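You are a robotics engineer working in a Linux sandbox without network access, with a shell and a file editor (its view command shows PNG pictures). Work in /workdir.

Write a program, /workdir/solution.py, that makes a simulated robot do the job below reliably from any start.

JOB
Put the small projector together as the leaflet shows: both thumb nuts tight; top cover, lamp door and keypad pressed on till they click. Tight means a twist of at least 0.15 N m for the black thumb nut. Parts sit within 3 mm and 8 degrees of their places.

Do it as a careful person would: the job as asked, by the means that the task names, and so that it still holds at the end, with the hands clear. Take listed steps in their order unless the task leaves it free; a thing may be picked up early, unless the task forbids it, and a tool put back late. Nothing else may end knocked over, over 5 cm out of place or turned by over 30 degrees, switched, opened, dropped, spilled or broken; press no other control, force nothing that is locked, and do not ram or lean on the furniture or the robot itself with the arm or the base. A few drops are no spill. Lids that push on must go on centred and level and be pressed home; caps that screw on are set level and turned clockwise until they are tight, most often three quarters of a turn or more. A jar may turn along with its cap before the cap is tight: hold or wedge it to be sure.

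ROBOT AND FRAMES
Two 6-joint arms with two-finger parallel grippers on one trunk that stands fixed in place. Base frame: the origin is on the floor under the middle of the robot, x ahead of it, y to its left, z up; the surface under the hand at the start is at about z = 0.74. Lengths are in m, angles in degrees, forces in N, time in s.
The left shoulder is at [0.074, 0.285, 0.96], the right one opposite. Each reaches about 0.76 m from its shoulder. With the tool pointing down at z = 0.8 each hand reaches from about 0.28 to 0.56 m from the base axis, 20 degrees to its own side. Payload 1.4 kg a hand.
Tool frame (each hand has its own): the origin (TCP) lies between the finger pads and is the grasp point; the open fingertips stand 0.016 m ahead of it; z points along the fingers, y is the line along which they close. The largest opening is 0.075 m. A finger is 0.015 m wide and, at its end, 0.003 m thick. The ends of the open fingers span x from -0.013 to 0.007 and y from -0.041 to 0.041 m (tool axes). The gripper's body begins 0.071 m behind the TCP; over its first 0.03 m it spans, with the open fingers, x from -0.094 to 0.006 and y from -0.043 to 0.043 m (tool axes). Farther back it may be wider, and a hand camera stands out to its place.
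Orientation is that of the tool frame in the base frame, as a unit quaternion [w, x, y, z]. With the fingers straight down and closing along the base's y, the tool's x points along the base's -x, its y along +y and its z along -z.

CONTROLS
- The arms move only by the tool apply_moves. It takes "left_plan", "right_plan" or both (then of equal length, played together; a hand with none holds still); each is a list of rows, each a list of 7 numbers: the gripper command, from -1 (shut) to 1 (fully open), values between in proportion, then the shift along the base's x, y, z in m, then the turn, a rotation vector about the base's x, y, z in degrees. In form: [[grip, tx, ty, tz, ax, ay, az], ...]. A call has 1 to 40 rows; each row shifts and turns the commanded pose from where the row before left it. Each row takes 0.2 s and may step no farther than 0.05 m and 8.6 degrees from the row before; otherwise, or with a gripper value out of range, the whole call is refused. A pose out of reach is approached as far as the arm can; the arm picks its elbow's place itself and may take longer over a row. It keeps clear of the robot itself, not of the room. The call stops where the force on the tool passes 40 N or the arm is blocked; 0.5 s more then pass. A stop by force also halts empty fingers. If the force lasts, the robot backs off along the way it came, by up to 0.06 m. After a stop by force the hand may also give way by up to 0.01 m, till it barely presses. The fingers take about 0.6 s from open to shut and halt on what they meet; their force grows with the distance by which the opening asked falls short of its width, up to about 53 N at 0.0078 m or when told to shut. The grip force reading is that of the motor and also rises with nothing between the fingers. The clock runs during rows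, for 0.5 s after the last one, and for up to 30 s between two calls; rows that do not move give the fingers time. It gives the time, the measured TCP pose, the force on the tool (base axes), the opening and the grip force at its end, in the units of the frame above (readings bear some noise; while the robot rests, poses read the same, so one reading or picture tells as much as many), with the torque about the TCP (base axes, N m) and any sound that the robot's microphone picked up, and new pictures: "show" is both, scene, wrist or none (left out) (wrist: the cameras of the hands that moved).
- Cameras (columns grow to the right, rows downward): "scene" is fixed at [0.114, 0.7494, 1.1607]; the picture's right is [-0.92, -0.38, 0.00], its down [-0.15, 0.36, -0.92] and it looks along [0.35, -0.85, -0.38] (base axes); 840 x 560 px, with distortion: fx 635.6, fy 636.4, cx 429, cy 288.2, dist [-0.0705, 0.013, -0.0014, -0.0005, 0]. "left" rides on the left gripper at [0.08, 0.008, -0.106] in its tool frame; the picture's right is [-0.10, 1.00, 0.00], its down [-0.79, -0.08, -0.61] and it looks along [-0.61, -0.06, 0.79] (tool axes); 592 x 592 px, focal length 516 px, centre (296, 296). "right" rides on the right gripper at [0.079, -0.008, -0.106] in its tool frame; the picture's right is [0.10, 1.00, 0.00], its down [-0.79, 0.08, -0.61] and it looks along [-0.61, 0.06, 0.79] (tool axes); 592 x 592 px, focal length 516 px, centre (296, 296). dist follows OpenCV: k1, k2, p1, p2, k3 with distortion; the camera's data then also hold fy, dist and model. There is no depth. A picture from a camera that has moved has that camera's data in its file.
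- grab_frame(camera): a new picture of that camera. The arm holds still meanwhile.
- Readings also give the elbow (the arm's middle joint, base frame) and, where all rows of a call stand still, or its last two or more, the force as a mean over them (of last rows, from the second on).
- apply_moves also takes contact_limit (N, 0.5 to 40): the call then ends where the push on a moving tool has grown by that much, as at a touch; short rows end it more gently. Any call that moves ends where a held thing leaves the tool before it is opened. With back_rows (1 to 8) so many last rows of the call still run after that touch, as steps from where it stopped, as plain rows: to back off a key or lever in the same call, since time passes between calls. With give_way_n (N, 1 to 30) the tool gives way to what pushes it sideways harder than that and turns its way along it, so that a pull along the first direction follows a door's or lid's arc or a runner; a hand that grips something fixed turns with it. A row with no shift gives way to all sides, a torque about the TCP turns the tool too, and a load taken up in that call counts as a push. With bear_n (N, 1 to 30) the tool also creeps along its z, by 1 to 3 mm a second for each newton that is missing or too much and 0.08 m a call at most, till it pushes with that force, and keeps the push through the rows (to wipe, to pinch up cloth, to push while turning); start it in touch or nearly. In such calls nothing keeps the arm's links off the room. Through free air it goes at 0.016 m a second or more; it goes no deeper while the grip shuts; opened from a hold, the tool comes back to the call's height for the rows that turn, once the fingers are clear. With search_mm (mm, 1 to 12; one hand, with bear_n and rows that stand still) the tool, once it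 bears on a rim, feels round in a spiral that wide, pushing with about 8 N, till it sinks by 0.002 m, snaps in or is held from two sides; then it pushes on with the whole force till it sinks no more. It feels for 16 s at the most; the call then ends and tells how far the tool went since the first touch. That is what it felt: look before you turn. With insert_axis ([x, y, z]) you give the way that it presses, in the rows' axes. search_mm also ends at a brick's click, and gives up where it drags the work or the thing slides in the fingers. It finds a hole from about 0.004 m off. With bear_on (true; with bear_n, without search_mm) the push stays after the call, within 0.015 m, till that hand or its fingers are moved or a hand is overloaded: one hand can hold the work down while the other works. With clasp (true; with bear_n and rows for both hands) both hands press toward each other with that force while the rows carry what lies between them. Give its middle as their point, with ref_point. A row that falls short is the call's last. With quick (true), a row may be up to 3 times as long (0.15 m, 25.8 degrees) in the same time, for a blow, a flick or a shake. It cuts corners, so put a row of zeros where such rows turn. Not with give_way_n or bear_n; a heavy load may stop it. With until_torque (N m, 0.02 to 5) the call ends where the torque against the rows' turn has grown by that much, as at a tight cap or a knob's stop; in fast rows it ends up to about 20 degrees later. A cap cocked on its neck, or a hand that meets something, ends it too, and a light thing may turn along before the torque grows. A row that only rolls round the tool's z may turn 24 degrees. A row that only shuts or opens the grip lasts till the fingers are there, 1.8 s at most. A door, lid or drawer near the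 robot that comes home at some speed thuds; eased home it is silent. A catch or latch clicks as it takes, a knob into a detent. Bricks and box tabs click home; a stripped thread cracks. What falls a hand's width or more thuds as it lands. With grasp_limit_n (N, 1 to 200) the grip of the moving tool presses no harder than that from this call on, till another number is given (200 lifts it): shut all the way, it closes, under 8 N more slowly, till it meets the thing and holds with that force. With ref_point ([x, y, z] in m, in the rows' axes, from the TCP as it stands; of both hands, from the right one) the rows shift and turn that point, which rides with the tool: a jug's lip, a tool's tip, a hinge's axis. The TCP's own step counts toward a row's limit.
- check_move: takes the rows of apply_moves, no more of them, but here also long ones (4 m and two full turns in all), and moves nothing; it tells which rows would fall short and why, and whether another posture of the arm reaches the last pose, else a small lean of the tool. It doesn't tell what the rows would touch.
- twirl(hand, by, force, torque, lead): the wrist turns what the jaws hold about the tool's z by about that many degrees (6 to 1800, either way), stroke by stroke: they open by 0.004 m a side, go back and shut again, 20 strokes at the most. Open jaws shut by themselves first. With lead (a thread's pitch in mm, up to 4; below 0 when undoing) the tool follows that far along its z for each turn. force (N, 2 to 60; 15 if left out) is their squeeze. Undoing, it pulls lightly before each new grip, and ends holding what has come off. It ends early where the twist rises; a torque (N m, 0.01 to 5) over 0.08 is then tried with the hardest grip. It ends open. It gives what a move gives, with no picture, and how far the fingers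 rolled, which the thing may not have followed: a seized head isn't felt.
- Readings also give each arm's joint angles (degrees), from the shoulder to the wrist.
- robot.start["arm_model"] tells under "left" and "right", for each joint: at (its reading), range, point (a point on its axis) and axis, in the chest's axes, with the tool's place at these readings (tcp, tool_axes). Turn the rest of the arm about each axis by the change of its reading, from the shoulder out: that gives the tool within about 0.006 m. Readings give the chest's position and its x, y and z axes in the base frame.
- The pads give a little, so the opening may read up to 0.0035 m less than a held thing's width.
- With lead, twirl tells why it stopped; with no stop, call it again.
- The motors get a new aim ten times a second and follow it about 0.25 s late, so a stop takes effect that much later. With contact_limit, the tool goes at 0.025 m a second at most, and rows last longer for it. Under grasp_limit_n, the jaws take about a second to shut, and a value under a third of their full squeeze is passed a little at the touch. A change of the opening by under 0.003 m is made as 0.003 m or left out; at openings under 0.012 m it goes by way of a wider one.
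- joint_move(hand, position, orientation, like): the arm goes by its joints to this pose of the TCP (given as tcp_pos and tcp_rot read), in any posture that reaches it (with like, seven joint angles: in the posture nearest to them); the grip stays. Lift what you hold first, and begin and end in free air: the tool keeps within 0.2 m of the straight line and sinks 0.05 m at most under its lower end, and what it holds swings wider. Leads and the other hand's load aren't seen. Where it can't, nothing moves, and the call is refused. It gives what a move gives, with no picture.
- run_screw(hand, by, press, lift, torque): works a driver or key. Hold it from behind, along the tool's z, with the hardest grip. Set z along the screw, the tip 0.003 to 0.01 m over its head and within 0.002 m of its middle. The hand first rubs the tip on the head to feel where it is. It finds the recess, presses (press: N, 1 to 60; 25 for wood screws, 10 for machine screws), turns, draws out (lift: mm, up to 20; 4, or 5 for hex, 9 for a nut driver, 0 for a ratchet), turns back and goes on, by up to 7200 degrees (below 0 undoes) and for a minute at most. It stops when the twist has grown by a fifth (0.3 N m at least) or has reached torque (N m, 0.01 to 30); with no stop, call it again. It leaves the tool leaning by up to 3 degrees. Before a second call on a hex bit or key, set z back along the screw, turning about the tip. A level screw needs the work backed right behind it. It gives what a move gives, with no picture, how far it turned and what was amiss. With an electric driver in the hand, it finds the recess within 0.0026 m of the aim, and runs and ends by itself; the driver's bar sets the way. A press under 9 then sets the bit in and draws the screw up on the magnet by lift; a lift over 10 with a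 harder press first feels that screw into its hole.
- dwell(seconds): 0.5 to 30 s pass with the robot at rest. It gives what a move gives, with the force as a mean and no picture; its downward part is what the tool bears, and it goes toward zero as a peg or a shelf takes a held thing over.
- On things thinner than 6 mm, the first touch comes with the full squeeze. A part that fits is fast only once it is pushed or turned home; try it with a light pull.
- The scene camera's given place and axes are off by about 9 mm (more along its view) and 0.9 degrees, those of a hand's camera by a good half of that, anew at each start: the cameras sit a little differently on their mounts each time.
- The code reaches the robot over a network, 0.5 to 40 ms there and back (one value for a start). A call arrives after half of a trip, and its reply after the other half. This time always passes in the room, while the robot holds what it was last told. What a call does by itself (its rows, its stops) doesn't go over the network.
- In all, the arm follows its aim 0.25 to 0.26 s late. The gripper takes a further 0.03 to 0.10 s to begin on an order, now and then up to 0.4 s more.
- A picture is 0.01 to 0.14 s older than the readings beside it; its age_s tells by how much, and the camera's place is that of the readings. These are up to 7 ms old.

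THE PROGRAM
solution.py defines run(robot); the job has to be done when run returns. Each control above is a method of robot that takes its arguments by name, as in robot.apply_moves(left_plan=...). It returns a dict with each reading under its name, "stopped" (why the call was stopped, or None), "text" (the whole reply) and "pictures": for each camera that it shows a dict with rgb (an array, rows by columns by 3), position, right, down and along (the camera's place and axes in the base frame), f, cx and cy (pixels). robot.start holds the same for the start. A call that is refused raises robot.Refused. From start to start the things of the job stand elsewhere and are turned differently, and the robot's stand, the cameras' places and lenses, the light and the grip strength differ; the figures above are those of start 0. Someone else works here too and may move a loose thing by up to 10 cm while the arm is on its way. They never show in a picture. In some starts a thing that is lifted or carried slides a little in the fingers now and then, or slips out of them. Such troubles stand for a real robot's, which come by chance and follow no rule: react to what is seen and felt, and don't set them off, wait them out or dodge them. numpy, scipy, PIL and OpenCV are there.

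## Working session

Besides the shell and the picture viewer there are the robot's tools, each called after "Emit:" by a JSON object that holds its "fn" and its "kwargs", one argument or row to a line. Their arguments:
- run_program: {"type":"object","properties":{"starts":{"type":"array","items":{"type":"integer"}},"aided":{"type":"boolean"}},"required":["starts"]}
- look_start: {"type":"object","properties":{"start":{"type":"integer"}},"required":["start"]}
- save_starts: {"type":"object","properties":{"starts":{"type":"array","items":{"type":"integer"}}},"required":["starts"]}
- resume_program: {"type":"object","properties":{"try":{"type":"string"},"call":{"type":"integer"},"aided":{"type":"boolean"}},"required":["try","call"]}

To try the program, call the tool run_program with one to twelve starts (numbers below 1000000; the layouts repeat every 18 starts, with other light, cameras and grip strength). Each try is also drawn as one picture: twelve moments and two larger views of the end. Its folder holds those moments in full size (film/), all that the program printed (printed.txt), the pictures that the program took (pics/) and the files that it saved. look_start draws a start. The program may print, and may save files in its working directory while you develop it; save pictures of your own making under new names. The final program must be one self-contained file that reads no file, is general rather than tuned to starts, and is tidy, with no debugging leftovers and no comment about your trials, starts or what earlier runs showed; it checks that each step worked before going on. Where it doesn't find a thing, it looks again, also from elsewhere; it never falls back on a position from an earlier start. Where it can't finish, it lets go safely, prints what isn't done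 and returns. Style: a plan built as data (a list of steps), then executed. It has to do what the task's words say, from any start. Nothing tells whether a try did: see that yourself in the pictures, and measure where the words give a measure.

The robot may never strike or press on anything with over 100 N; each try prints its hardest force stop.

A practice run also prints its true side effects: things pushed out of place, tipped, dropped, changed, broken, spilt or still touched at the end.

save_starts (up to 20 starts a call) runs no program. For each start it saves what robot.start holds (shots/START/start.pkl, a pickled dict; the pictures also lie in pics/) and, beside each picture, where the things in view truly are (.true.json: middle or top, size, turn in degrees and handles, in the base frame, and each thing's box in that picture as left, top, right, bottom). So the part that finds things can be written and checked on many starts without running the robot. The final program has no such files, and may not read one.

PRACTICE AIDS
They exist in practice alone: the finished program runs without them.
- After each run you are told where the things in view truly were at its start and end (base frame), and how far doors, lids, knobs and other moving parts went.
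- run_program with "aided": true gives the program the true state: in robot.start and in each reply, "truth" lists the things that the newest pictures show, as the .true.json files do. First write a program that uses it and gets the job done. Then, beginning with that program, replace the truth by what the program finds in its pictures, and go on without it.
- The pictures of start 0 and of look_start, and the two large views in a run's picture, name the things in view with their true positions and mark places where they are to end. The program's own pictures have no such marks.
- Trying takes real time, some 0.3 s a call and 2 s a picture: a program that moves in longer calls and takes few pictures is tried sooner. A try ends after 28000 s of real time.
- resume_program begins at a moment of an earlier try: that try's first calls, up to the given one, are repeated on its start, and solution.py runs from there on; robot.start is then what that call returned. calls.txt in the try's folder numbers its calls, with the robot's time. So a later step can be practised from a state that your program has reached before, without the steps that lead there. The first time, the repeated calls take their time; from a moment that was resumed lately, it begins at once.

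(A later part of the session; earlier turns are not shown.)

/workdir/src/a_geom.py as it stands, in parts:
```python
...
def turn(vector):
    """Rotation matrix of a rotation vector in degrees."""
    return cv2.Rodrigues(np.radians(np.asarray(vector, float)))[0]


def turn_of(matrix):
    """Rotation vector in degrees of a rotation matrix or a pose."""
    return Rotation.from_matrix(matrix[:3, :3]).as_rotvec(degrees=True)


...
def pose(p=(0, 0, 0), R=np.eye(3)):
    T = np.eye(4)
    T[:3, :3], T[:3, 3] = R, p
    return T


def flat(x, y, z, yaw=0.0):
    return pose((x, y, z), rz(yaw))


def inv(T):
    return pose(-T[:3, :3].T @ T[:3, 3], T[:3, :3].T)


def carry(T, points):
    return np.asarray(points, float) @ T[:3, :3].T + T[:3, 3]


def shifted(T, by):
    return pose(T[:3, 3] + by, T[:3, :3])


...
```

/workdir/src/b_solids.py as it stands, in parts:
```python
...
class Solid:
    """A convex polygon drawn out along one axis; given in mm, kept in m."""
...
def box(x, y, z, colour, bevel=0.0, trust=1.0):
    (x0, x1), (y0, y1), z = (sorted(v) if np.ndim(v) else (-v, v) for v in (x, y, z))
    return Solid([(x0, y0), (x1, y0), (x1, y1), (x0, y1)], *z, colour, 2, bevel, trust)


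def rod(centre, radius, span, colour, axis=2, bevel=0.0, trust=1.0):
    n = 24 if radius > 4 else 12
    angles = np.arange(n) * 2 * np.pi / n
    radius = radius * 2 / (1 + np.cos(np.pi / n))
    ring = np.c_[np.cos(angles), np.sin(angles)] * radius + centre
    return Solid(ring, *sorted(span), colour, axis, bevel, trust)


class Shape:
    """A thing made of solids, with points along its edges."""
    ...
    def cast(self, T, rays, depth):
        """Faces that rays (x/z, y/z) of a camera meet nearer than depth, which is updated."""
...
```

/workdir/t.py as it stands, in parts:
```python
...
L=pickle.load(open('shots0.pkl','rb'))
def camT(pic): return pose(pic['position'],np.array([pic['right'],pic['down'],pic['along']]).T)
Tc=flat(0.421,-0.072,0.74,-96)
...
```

View /workdir/v/a.jpg

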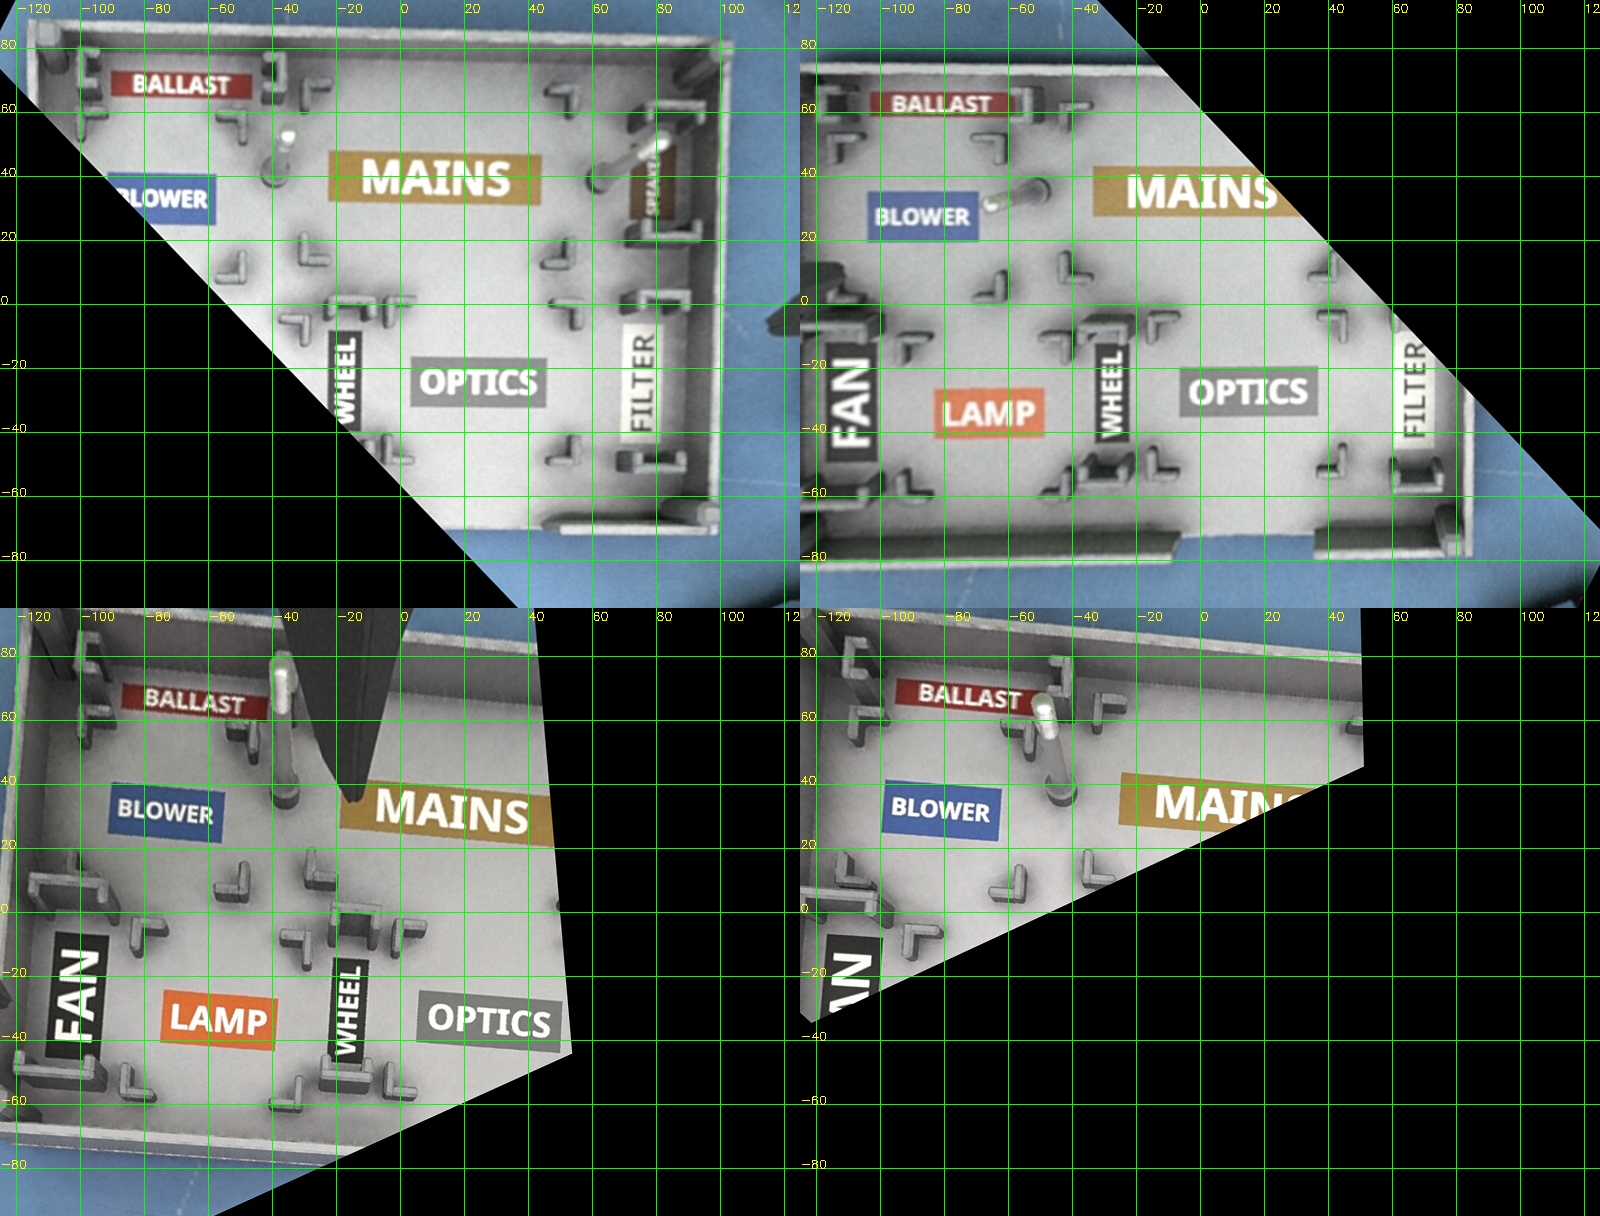

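```bash
cd /workdir; cat > src/d_fit.py <<'EOF'

# ------------------------------------------------- fitting models to pictures

TABLE_COLOUR = np.array([84.0, 124.0, 164.0])
SIDE_LIGHT = np.array([0.62, 0.66, 0.72])
TO_OPPONENT = np.array([[1 / 3, 1 / 3, 1 / 3], [1.0, -1.0, 0.0], [0.0, -1.0, 1.0]]).T


def lit(colours, up):
    """Colours of faces whose normals point upward by so much."""
    return colours * (SIDE_LIGHT + (1 - SIDE_LIGHT) * np.clip(up, -0.5, 1)[:, None])


class View:
    """A hand camera's picture, with the camera's pose and the fingers that hide part of it."""

    def __init__(self, picture, camera, fingers=(), gain=None):
        self.f, self.centre = picture["f"], np.array([picture["cx"], picture["cy"]]) - 0.5
        self.camera, self.fingers = camera, list(fingers)
        self.raw = cv2.GaussianBlur(np.asarray(picture["rgb"], np.float32), (0, 0), 0.7)
        self.size = self.raw.shape[1::-1]
        self.gain = self.balance(np.ones(3) if gain is None else gain)
        self.rgb = (self.raw * self.gain).astype(np.float32)
        self.opponent = (self.rgb @ TO_OPPONENT).astype(np.float32)

    def balance(self, otherwise):
        """Gains that give the bench its usual colour."""
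        pixels = self.raw[::4, ::4].reshape(-1, 3) + 1
        r, g, b = pixels.T
        bench = (g > 45) & (r < 0.87 * g) & (r > 0.45 * g) & (b > 1.1 * g) & (b < 1.6 * g)
        if bench.sum() < 400:
            return otherwise
        shades = pixels[bench]
        brighter = shades[:, 1] >= np.percentile(shades[:, 1], 25)
        return TABLE_COLOUR / np.median(shades[brighter], 0)

    def pixels(self, points):
        """Pixels of points given in the camera's frame."""
        return points[:, :2] / np.maximum(points[:, 2:], 1e-3) * self.f + self.centre

    def project(self, points):
        return self.pixels(carry(inv(self.camera), np.atleast_2d(points)))

    def on_level(self, pixels, z):
        ways = np.c_[(np.atleast_2d(pixels) - self.centre) / self.f, np.ones(len(np.atleast_2d(pixels)))]
        ways = ways @ self.camera[:3, :3].T
        reach = (z - self.camera[2, 3]) / np.minimum(ways[:, 2], -0.05)
        return self.camera[:3, 3] + ways * reach[:, None]

    def inside(self, pixels, margin=0.0):
        return np.all((pixels >= margin) & (pixels <= np.array(self.size) - 1 - margin), 1)

    def sample(self, image, pixels):
        grid = pixels.astype(np.float32)
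        return cv2.remap(image, grid[..., 0], grid[..., 1], cv2.INTER_LINEAR, borderMode=cv2.BORDER_REPLICATE)

    def draw(self, pixels, scene):
        """Depth, scene index, face and colour that the scene shows at these pixels."""
        rays = (pixels - self.centre) / self.f
        depth, thing, face = np.full(len(rays), 9.0), np.full(len(rays), -1), np.full(len(rays), -1)
        colour = np.tile(TABLE_COLOUR * 0.88, (len(rays), 1))
        back = inv(self.camera)
        for index, (shape, T) in enumerate(scene):
            faces = shape.cast(back @ T, rays, depth)
            hit = faces >= 0
            thing[hit], face[hit] = index, faces[hit]
            colour[hit] = lit(shape.colours[faces[hit]], shape.normals[faces[hit]] @ T[2, :3])
        return depth, thing, face, colour


class Outline:
    """The points on a thing's edges that a view should show, and what the picture has near them."""

    def __init__(self, view, shape, T, others=(), most=900):
        self.view = view
        local = inv(view.camera) @ T
        e = shape.edge_points
        sight = e[:, :3] - inv(local)[:3, 3]
        front1, front2 = np.sum(sight * e[:, 6:9], 1) < 0, np.sum(sight * e[:, 9:12], 1) < 0
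        rim = front1 != front2
        seen = carry(local, e[:, :3])
        keep = (rim | (front1 & front2 & (e[:, 12] == 0))) & (seen[:, 2] > 0.03) & view.inside(view.pixels(seen), 4)
        keep = np.flatnonzero(keep)
        if len(keep) > 3 * most:
            keep = keep[np.linspace(0, len(keep) - 1, 3 * most).astype(int)]
        e, sight, rim, seen = e[keep], sight[keep], rim[keep], seen[keep]
        across = np.cross(sight, e[:, 3:6])
        across /= np.linalg.norm(across, axis=1)[:, None] + 1e-12
        n1, n2, bevel = e[:, 6:9], e[:, 9:12], e[:, 13:14] * (1 - e[:, 12:13])
        across *= np.where(np.sum(across * (n1 + n2), 1) < 0, -1, 1)[:, None]
        normal = (across @ local[:3, :3].T)[:, :2]
        normal /= np.linalg.norm(normal, axis=1)[:, None] + 1e-12
        spots = view.pixels(seen)
        n = len(spots)
        scene = [(shape, T), *others, *view.fingers]
        probes = np.vstack([spots + normal * step for step in (-0.6, 0.6, -2.0, 2.0)])
        depth, thing, face, colour = (a.reshape(4, n, *a.shape[1:]) for a in view.draw(probes, scene))
        own = (thing == 0) & (shape.owner[face * (thing == 0)] == e[:, 15])
        good = (own[0] | own[1]) & (depth[:2].min(0) > seen[:, 2] - 0.002)
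        good &= ~((thing[2:] > 0) & (depth[2:] < seen[:, 2])).any(0)
        self.inner, self.outer = colour[2] @ TO_OPPONENT, colour[3] @ TO_OPPONENT
        contrast = np.linalg.norm(self.outer - self.inner, axis=1)
        good &= (contrast > 14) & (np.abs(colour[0] - colour[2]).max(1) + np.abs(colour[1] - colour[3]).max(1) < 25)
        nearer = np.where((np.sum(across * n1, 1) < np.sum(across * n2, 1))[:, None], n1, n2)
        points = e[:, :3] - bevel * np.where(rim[:, None], nearer, (n1 + n2) / 2)
        good = np.flatnonzero(good)
        if len(good) > most:
            good = good[np.linspace(0, len(good) - 1, most).astype(int)]
        self.points, self.normal, self.solid = points[good], normal[good], e[good, 15].astype(int)
        self.inner, self.outer = self.inner[good], self.outer[good]
        self.trust = e[good, 14] * np.clip(contrast[good] / 50, 0.3, 1) * np.where(rim[good] | (bevel[good, 0] == 0), 1, 0.4)
        self.spots = view.pixels(carry(local, self.points))

    def __len__(self):
        return len(self.points)

    def search(self, reach):
        """Rates each place within reach pixels across each edge, and keeps the best few."""
        steps = np.arange(-reach - 3, reach + 3.01, 0.5)
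        along = self.normal[:, ::-1] * (-1, 1)
        line = self.spots[:, None] + self.normal[:, None] * steps[:, None]
        shades = sum(self.view.sample(self.view.opponent, line + along[:, None] * k) for k in (-1.2, 0, 1.2)) / 3
        wanted = self.outer - self.inner
        contrast = np.linalg.norm(wanted, axis=1)[:, None]
        level = np.einsum("nsc,nc->ns", shades, wanted / contrast)
        slope = level[:, 4:] - level[:, :-4]
        before, after = shades[:, 1:-11], shades[:, 11:-1]
        step = after - before
        rise = level[:, 11:-1] - level[:, 1:-11]
        likeness = np.clip(rise / (np.linalg.norm(step, axis=2) + 2), 0, 1) ** 2
        weights = np.array([0.5, 1.0, 1.0])
        off = sum(np.sum(((found - due[:, None]) * weights) ** 2, 2) for found, due in ((before, self.inner), (after, self.outer)))
        middle = slope[:, 4:-4]
        quality = np.clip(middle / (0.3 * contrast + 3), 0, 1) * likeness / (1 + off / 60 ** 2)
        left, right = slope[:, 3:-5], slope[:, 5:-3]
        quality *= (middle >= left) & (middle > right)
        best = np.argsort(-quality, 1)[:, :4]
        pick = lambda a: np.take_along_axis(a, best, 1)
        bend = np.minimum(pick(left + right - 2 * middle), -1e-6)
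        self.found = steps[6:-6][best] + np.clip(0.25 * pick(left - right) / bend, -0.25, 0.25)
        self.quality = pick(quality)

    def misses(self, local, spread):
        """For a pose in the camera: pixels to the matching edges, their weights, the points, the slopes."""
        seen = carry(local, self.points)
        moved = np.sum((self.view.pixels(seen) - self.spots) * self.normal, 1)
        miss = self.found - moved[:, None]
        weight = self.quality / (1 + (miss / spread) ** 2) ** 2
        best = weight.argmax(1)
        rows = np.arange(len(best))
        slopes = np.c_[self.normal, -np.sum(self.normal * seen[:, :2], 1) / seen[:, 2]] * (self.view.f / seen[:, 2:])
        return miss[rows, best], weight[rows, best] * self.trust, seen, slopes

    def best_shift(self, reach):
        """The shift in the picture that puts the most points on edges."""
        grid = np.mgrid[-reach:reach + 1, -reach:reach + 1].reshape(2, -1).T
        grid = grid[np.hypot(*grid.T) <= reach]
        steps = np.arange(-reach, reach + 1)
        table = (self.quality[:, :, None] / (1 + ((self.found[:, :, None] - steps) / 2.0) ** 2)).max(1)
        index = np.rint(self.normal @ grid.T).astype(int) + reach
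        votes = self.trust @ np.take_along_axis(table, index, 1)
        return grid[np.argmax(votes * (1 - 0.1 * np.sum(grid ** 2, 1) / reach ** 2))]


class Fit:
    """A fitted pose, with the share of edge points that matched and the information of the picture."""

    def __init__(self, T, share=0.0, count=0, information=None):
        self.T, self.share, self.count = T, share, count
        self.information = np.zeros((6, 6)) if information is None else information


def twist(T, reference):
    """Shift (mm) and turn (degrees) that take the reference pose to T."""
    return np.r_[(T[:3, 3] - reference[:3, 3]) * 1000, turn_of(T[:3, :3] @ reference[:3, :3].T)]


def twisted(T, by):
    return pose(T[:3, 3] + by[:3] / 1000, turn(by[3:]) @ T[:3, :3])


def belief(shift, turning, axes=np.eye(3)):
    """Information matrix of spreads in mm and degrees along and about the given axes."""
    spreads = np.r_[np.ones(3) * shift, np.ones(3) * turning]
    frame = np.kron(np.eye(2), axes)
    return frame @ np.diag(spreads ** -2.0) @ frame.T


def fit_pose(view, shape, T, prior, others=(), reach=14, expected=None):
    """Moves a thing's model from pose T onto its edges in the picture."""
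    expected = T if expected is None else expected
    back, R = inv(view.camera), view.camera[:3, :3]
    result = Fit(T)
    for span, spreads in ((reach, (5, 4, 3, 3, 2)), (7, (3, 2, 2, 1.5)), (4, (1.5, 1, 1, 1))):
        if span > reach:
            continue
        outline = Outline(view, shape, T, others)
        if len(outline) < 12:
            return Fit(T)
        outline.search(span)
        if span > 7:
            shift = outline.best_shift(span)
            depth = carry(back @ T, outline.points)[:, 2].mean()
            T = shifted(T, R @ np.r_[shift * depth / view.f, 0])
        noise = 0.5 * np.sqrt(max(1.0, outline.trust.sum() / 25))
        for spread in spreads:
            miss, weight, seen, slopes = outline.misses(back @ T, spread)
            slopes = slopes @ R.T
            arms = carry(view.camera, seen) - T[:3, 3]
            J = np.c_[slopes / 1000, np.radians(np.cross(arms, slopes))]
            information = (J.T * weight) @ J / noise ** 2
            pull = (J.T * weight) @ miss / noise ** 2 - prior @ twist(T, expected)
            T = twisted(T, np.linalg.solve(information + prior, pull))
        miss, weight = outline.misses(back @ T, 2.5)[:2]
        matched = np.clip(weight / outline.trust / 0.35, 0, 1) * (np.abs(miss) < 1.8)
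        result = Fit(T, float(matched @ outline.trust / outline.trust.sum()), len(outline), information)
    return result

EOF
cat > dev/vis.py <<'EOF'
import pickle,sys,time
np.set_printoptions(precision=2,suppress=True,linewidth=170)
def camT(pic): return pose(pic['position'],Rotation.from_matrix(np.array([pic['right'],pic['down'],pic['along']]).T).as_matrix())
def overlay(view,items,others=(),crop=True,zoom=2,pad=25,flip=True,box_=None,size=None,gamma=0.8):
    im=(255*np.clip(view.rgb/255,0,1)**gamma).astype(np.uint8)[:,:,::-1]
    os_=[Outline(view,s,T,[o for o in list(others)+list(items) if o[1] is not T],most=3000) for s,T in items]
    pts=np.vstack([o.spots for o in os_]+[np.zeros((0,2))])
    lo=np.zeros(2,int);hi=np.array(view.size)
    if crop and len(pts): lo=np.maximum(pts.min(0)-pad,0).astype(int);hi=np.minimum(pts.max(0)+pad,view.size).astype(int)
    if box_ is not None: lo,hi=np.array(box_[:2]),np.array(box_[2:])
    if size: zoom=size/max(hi-lo)
    im=cv2.resize(im[lo[1]:hi[1],lo[0]:hi[0]],None,fx=zoom,fy=zoom,interpolation=cv2.INTER_CUBIC)
    for o in os_:
        if not len(o): continue
        o.search(4); m=np.abs(o.found)+9*(o.quality<0.15); m=m.min(1)
        for p,mm in zip(o.spots,m):
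            cv2.circle(im,tuple(int(v) for v in ((p-lo+0.5)*zoom-0.5)*16),14,(0,255,0) if mm<0.8 else (0,255,255) if mm<1.8 else (0,0,255),-1,cv2.LINE_AA,4)
    return im[::-1,::-1].copy() if flip else im
def sheet(path,ims,cols,labels=None):
    H=max(i.shape[0] for i in ims);W=max(i.shape[1] for i in ims)
    ims=[cv2.copyMakeBorder(i,0,H-i.shape[0],0,W-i.shape[1],0) for i in ims]
    for i,l in zip(ims,labels or []): cv2.putText(i,str(l),(4,16),0,0.5,(255,0,255),2)
    while len(ims)%cols: ims.append(np.zeros_like(ims[0]))
    cv2.imwrite(path,np.vstack([np.hstack(ims[i:i+cols]) for i in range(0,len(ims),cols)]))
def refine(build,params,free,obs,rounds=3,reach=6,sd=2.0,others=lambda i:()):
    """obs: list of [view,T,prior,expected]; fits params (dict) and poses together"""
    p0=dict(params)
    for r in range(rounds):
        shape=build(params); n=len(free)
        dv=[]
        for k in free:
            s2=build({**params,k:params[k]+0.01}); dv.append((s2.corners-shape.corners)/0.01)
        H=np.zeros((n+6*len(obs),)*2);data=[]
        for i,(view,T,prior,exp) in enumerate(obs):
            o=Outline(view,shape,T,others(i),most=2500); o.search(reach if r<rounds-1 else 3)
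            D=np.zeros((len(o),3,n))
            for si in np.unique(o.solid):
                m=o.solid==si; a=shape.starts[si]; c=shape.solids[si].corners
                X=np.c_[c-c.mean(0),np.ones(len(c))]; W=np.c_[o.points[m]-c.mean(0),np.ones(m.sum())]@np.linalg.pinv(X)
                for j in range(n): D[m,:,j]=W@dv[j][a:a+len(c)]
            data.append((o,o.points.copy(),D))
        dp=np.zeros(n)
        for spread in ((3,2,2,1.5,1) if r<rounds-1 else (1.5,1,1)):
            H[:]=0;g=np.zeros(len(H))
            for i,((view,T,prior,exp),(o,P,D)) in enumerate(zip(obs,data)):
                o.points=P+D@dp; R=view.camera[:3,:3]
                miss,w,seen,sl=o.misses(inv(view.camera)@T,spread); sl=sl@R.T
                J=np.c_[np.einsum('nc,ncj->nj',sl@T[:3,:3],D),sl/1000,np.radians(np.cross(carry(view.camera,seen)-T[:3,3],sl))]
                ix=np.r_[0:n,n+6*i:n+6*i+6]; H[np.ix_(ix,ix)]+=(J.T*w)@J; g[ix]+=(J.T*w)@miss
                jx=ix[n:]; H[np.ix_(jx,jx)]+=prior; g[jx]-=prior@twist(T,exp)
            H[range(n),range(n)]+=1/sd**2; g[:n]-=(np.array([params[k]-p0[k] for k in free])+dp)/sd**2
            x=np.linalg.solve(H,g); dp+=x[:n]
            for i,ob in enumerate(obs): ob[1]=twisted(ob[1],x[n+6*i:n+6*i+6])
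        params={**params,**{k:params[k]+dp[j] for j,k in enumerate(free)}}
    s=np.sqrt(np.diag(np.linalg.inv(H)))[:n]
    print('  '.join(f'{k}={params[k]:.2f}'+(f'({s[j]:.1f})' if s[j]>0.1 else '') for j,k in enumerate(free)))
    return params
EOF
cat > dev/mcase.py <<'EOF'
for f in ('src/a_geom.py','src/b_solids.py','src/d_fit.py','dev/vis.py'): exec(open(f).read())
L=pickle.load(open('shots0.pkl','rb'))
G=(165,165,168)
LAB=dict(mains=(20,35,33,8.2,(170,135,60)),optics=(34,-29,21,7.5,(105,105,108)),wheel=(-8,-29,5,15.5,(45,45,45)),filter=(85,-28,6,18.5,(215,215,205)),speaker=(88,36,6.7,13,(90,65,45)),
 ballast=(-60,63,22,4,(140,40,40)),blower=(-66,27,17,8,(55,80,160)),lamp=(-47,-34.5,17,7.5,(225,100,45)),fan=(-89.5,-30,8,19,(45,45,45)))
P=dict(floor=3,wall=2.4,top=20,n0=13,n1=55)
for k,v in LAB.items(): P.update({k+'_x':v[0],k+'_y':v[1],k+'_w':v[2],k+'_h':v[3]})
def build(p):
    f,w,t=p['floor'],p['wall'],p['top']
    S=[box(105,75,(0,f),G)]
    S+=[box((-105,105),(75-w,75),(f,t),G,.4),box((-105,p['n0']),(-75,-75+w),(f,t),G,.4),box((p['n1'],105),(-75,-75+w),(f,t),G,.4)]
    S+=[box((s*105,s*(105-w)),75,(f,t),G,.4) for s in(-1,1)]
    for k,v in LAB.items(): S.append(box((p[k+'_x']-p[k+'_w'],p[k+'_x']+p[k+'_w']),(p[k+'_y']-p[k+'_h'],p[k+'_y']+p[k+'_h']),(f,f+.1),v[4]))
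    return Shape(S)
def fingermask(hand):
    s=1 if hand=='right' else -1
    def poly(pts):
        return Solid([((296+s*(u-296))-296)*100/516*np.array([1,0])+np.array([0,(v-296)*100/516]) for u,v in pts],100,100.4,(45,45,45))
    return Shape([poly([(148,208),(168,212),(166,275),(140,450),(-5,450),(-5,360)]),poly([(402,240),(422,232),(600,380),(600,560),(398,560)]),poly([(-5,430),(275,445),(275,600),(-5,600)]),poly([(-5,500),(600,515),(600,600),(-5,600)])])
if __name__=='__main__':
    Tc=flat(0.421,-0.072,0.74,-96); shape=build(P); obs=[]
    for i in list(range(11))+[36,37,38]:
        l=L[i];C=camT(l['pic']); v=View(l['pic'],C,[(fingermask(l['hand']),C)])
        t=time.time()
        fs=[fit_pose(v,shape,flat(0.421,-0.072,0.74,-96+dy),belief(20,5),reach=70) for dy in (-4,0,4)]
        f=max(fs,key=lambda f:f.share); f=fit_pose(v,shape,f.T,belief(20,5))
        print(i,round(f.share,2),f.count,twist(f.T,Tc),v.gain,round(time.time()-t,2)); obs.append([v,f.T,belief(20,5),Tc])
    P=refine(build,P,list(P),obs,rounds=4,reach=10)
    pickle.dump((P,[o[1] for o in obs]),open('case_fit.pkl','wb'))
    shape=build(P)
    sheet('v/a.jpg',[overlay(o[0],[(shape,o[1])],zoom=1.5,box_=(0,0,592,440)) for o in (obs[2],obs[3],obs[8],obs[11])],2)
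EOF
python3 dev/mcase.py
```

```text
0 0.67 900 [ 6.28  8.26 -5.21  1.42 -1.63 -0.79] [0.79 0.88 0.96] 0.89
1 0.71 900 [ 8.29 15.49 -6.69  3.42 -2.03 -0.1 ] [0.81 0.9  0.98] 0.72
2 0.82 900 [ 2.06 20.87 -4.05  2.04 -1.07  0.23] [0.82 0.92 1.  ] 0.72
3 0.54 900 [ 0.73  6.26 -3.82  2.54 -0.76 -0.52] [0.79 0.9  0.96] 0.68
4 0.65 900 [ 3.2  12.62 -8.04  2.48 -2.36  0.  ] [0.72 0.83 0.89] 0.61
5 0.73 900 [ 4.81  5.43 -7.53  0.84 -0.67 -1.15] [0.88 0.98 1.05] 0.76
6 0.77 900 [ 10.06  15.9  -12.43   4.94  -2.31   0.77] [0.92 1.01 1.09] 0.62
7 0.69 900 [ 8.23  3.55 -5.01  0.17  0.49 -1.78] [0.96 1.07 1.15] 0.6
8 0.66 900 [ 7.54  8.24 -6.17  3.42  0.02  0.03] [0.94 1.04 1.12] 0.78
9 0.52 900 [ 2.45  2.19  5.29  4.59 -0.07  0.33] [0.86 0.97 1.04] 0.62
10 0.61 900 [3.28 6.01 3.2  3.15 0.77 0.31] [0.84 0.94 1.01] 0.63
36 0.63 900 [-4.8   7.3   5.14  1.59  1.3  -3.32] [0.8  0.9  0.98] 0.77
37 0.76 900 [ 0.65 13.69  2.27  4.57  2.34 -2.19] [0.8  0.91 0.99] 0.6
38 0.27 900 [ 9.99  3.1  21.07  1.25 -3.78 -3.75] [0.77 0.89 0.95] 0.66
floor=2.63(0.3)  wall=3.24  top=18.13(0.3)  n0=14.02(0.2)  n1=56.00(0.1)  mains_x=19.91  mains_y=35.88  mains_w=33.86  mains_h=7.89  optics_x=34.91  optics_y=-27.95  optics_w=21.95  optics_h=7.96  wheel_x=-8.02  wheel_y=-27.96  wheel_w=5.38  wheel_h=15.85  filter_x=87.84  filter_y=-27.97  filter_w=6.53  filter_h=19.00  speaker_x=89.81  speaker_y=35.90  speaker_w=7.42  speaker_h=11.87  ballast_x=-59.96  ballast_y=62.81  ballast_w=21.79  ballast_h=3.94  blower_x=-65.90  blower_y=27.91  blower_w=16.90  blower_h=7.90  lamp_x=-45.94  lamp_y=-33.92  lamp_w=16.91  lamp_h=7.92  fan_x=-87.86  fan_y=-29.94  fan_w=7.89  fan_h=18.86
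```

View /workdir/v/a.jpg

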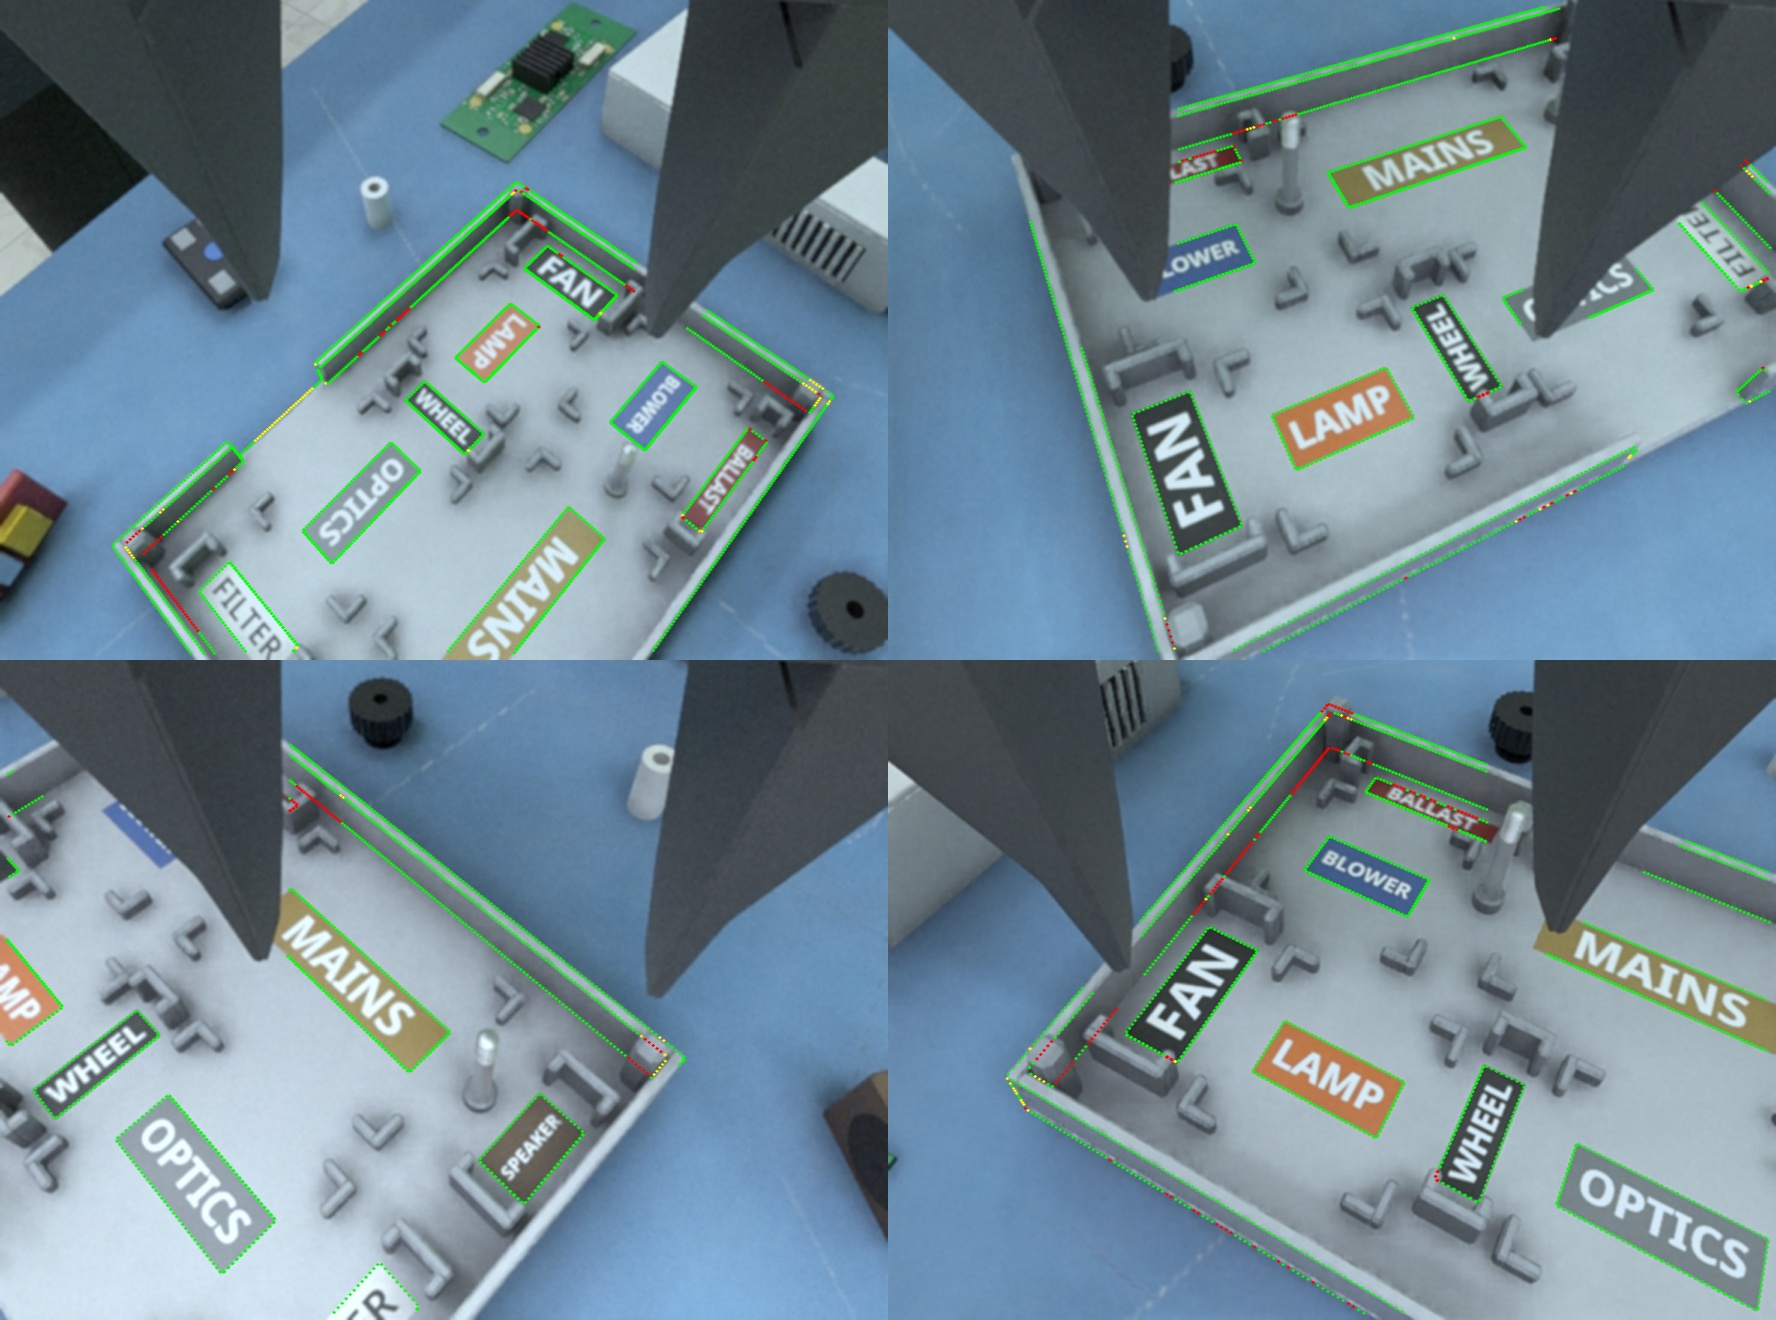

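```bash
cd /workdir; cat > dev/mcase2.py <<'EOF'
exec(open('dev/mcase.py').read().split("if __name__")[0])
_,Ts=pickle.load(open('case_fit.pkl','rb'))
G=(175,178,180)
LAB=dict(mains=(20,36,34,8,(160,135,70)),optics=(35,-28,22,8,(110,112,115)),wheel=(-8,-28,5.5,16,(55,58,58)),filter=(88,-28,6.5,19,(215,220,210)),speaker=(90,36,7.5,12,(90,75,60)),
 ballast=(-60,63,22,4,(130,50,50)),blower=(-66,28,17,8,(65,90,155)),lamp=(-46,-34,17,8,(215,110,65)),fan=(-88,-30,8,19,(50,52,52)))
P=dict(floor=3,wall=3,top=18.5,t=2.5,leg=6,uleg=4,pw=2.5,px=99,py=69,ph=24,sr=2.4,sh=48,br=4,bh=5,s0=-30,s1=70,sy=36)
BR=dict(mains=(40.7,25.7,5),optics=(28.7,22.7,6),lamp=(23.7,23.7,6),blower=(23.7,23.7,5),wheel=(4.7,22.7,10),fan=(8.2,25.7,10),filter=(5.7,25.7,10),speaker=(6.7,18.7,10),ballast=(28.7,2.7,10))
for k,v in BR.items(): P.update({k+'_a':v[0],k+'_b':v[1],k+'_h':v[2]})
def build(p):
    f,w,t=p['floor'],p['wall'],p['top']
    S=[box(105,75,(0,f),G,.5)]
    S+=[box((-105,105),(75-w,75),(f,t),G,.5),box((-105,14),(-75,-75+w),(f,t),G,.5),box((56,105),(-75,-75+w),(f,t),G,.5)]
    S+=[box((s*105,s*(105-w)),75,(f,t),G,.5) for s in(-1,1)]
    for k,(x,y,a,b,c) in LAB.items():
        S.append(box((x-a,x+a),(y-b,y+b),(f,f+.1),c))
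        a,b,h,t=p[k+'_a'],p[k+'_b'],p[k+'_h'],p['t']; lx=ly=p['leg']
        if k in('wheel','fan','filter','speaker'): lx,ly=a,p['uleg']
        if k=='ballast': lx,ly=p['uleg'],b
        for sx in(-1,1):
            for sy in(-1,1):
                S.append(box((x+sx*a,x+sx*(a+t)),(y+sy*(b-ly),y+sy*(b+t)),(f,f+h),G,.5))
                S.append(box((x+sx*(a-lx),x+sx*(a+t)),(y+sy*b,y+sy*(b+t)),(f,f+h),G,.5))
    for sx in(-1,1):
        for sy in(-1,1): S.append(box((sx*(p['px']-p['pw']),sx*(p['px']+p['pw'])),(sy*(p['py']-p['pw']),sy*(p['py']+p['pw'])),(f,p['ph']),G,.8))
    for x in (p['s0'],p['s1']):
        S+=[rod((x,p['sy']),p['br'],(f,p['bh']),G),rod((x,p['sy']),p['sr'],(f,p['sh']),(200,200,200))]
    return Shape(S)
obs=[];Tc=flat(0.421,-0.072,0.74,-96)
for i,T in zip(list(range(11))+[36,37],Ts):
    l=L[i];C=camT(l['pic']); obs.append([View(l['pic'],C,[(fingermask(l['hand']),C)]),T,belief(20,5),Tc])
P=refine(build,P,[k for k in P if k!='floor'],obs,rounds=5,reach=6)
pickle.dump((P,[o[1] for o in obs]),open('case_fit2.pkl','wb'))
shape=build(P)
sheet('v/a.jpg',[overlay(obs[3][0],[(shape,obs[3][1])],zoom=3.2,box_=(170,20,470,380)),overlay(obs[8][0],[(shape,obs[8][1])],zoom=3.2,box_=(130,0,430,360))],2)
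EOF
python3 dev/mcase2.py
```

```text
Traceback (most recent call last):
  File "/workdir/dev/mcase2.py", line 31, in <module>
    P=refine(build,P,[k for k in P if k!='floor'],obs,rounds=5,reach=6)
  File "<string>", line 32, in refine
ValueError: operands could not be broadcast together with shapes (872,3) (824,3) 
```

View /workdir/v/a.jpg

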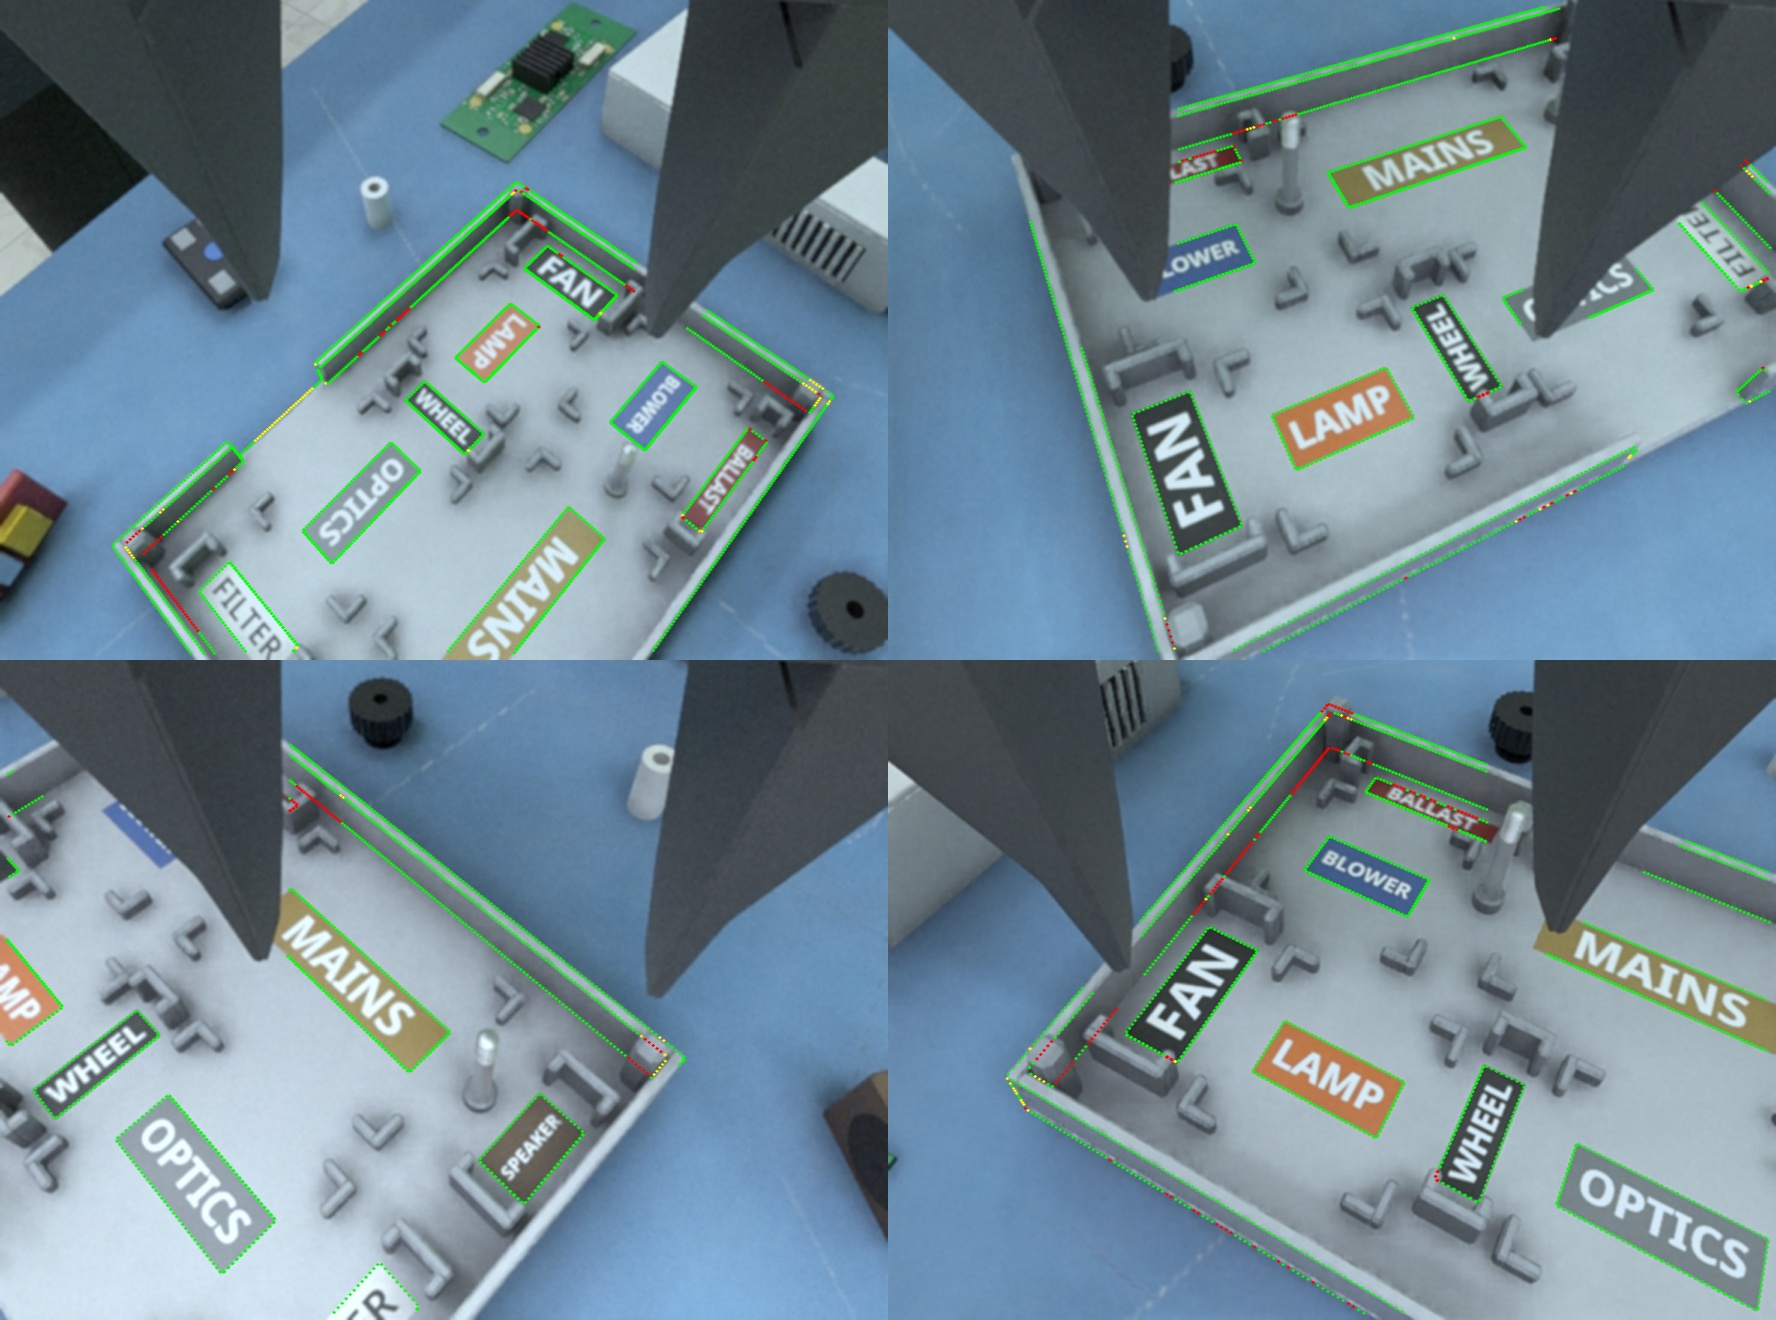

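```bash
cd /workdir; sed -i 's/    n = 24 if radius > 4 else 12/    n = 20/' src/b_solids.py; python3 dev/mcase2.py
```

```text
wall=3.21  top=18.76  t=2.88  leg=6.85  uleg=3.84  pw=3.66  px=98.55  py=68.55  ph=24.55(0.2)  sr=2.40  sh=42.13(0.2)  br=4.24  bh=7.34(0.2)  s0=-31.00  s1=72.05  sy=36.10  mains_a=40.42  mains_b=25.44  mains_h=4.71(0.1)  optics_a=28.45  optics_b=23.45  optics_h=4.79(0.2)  lamp_a=23.47  lamp_b=23.46  lamp_h=4.69(0.2)  blower_a=23.46  blower_b=23.46  blower_h=4.81(0.1)  wheel_a=4.43  wheel_b=22.42  wheel_h=11.69(0.2)  fan_a=7.98  fan_b=25.40  fan_h=12.13(0.1)  filter_a=5.49  filter_b=25.35  filter_h=12.09(0.2)  speaker_a=6.46  speaker_b=18.43  speaker_h=12.16(0.2)  ballast_a=28.42  ballast_b=2.94  ballast_h=12.40
```

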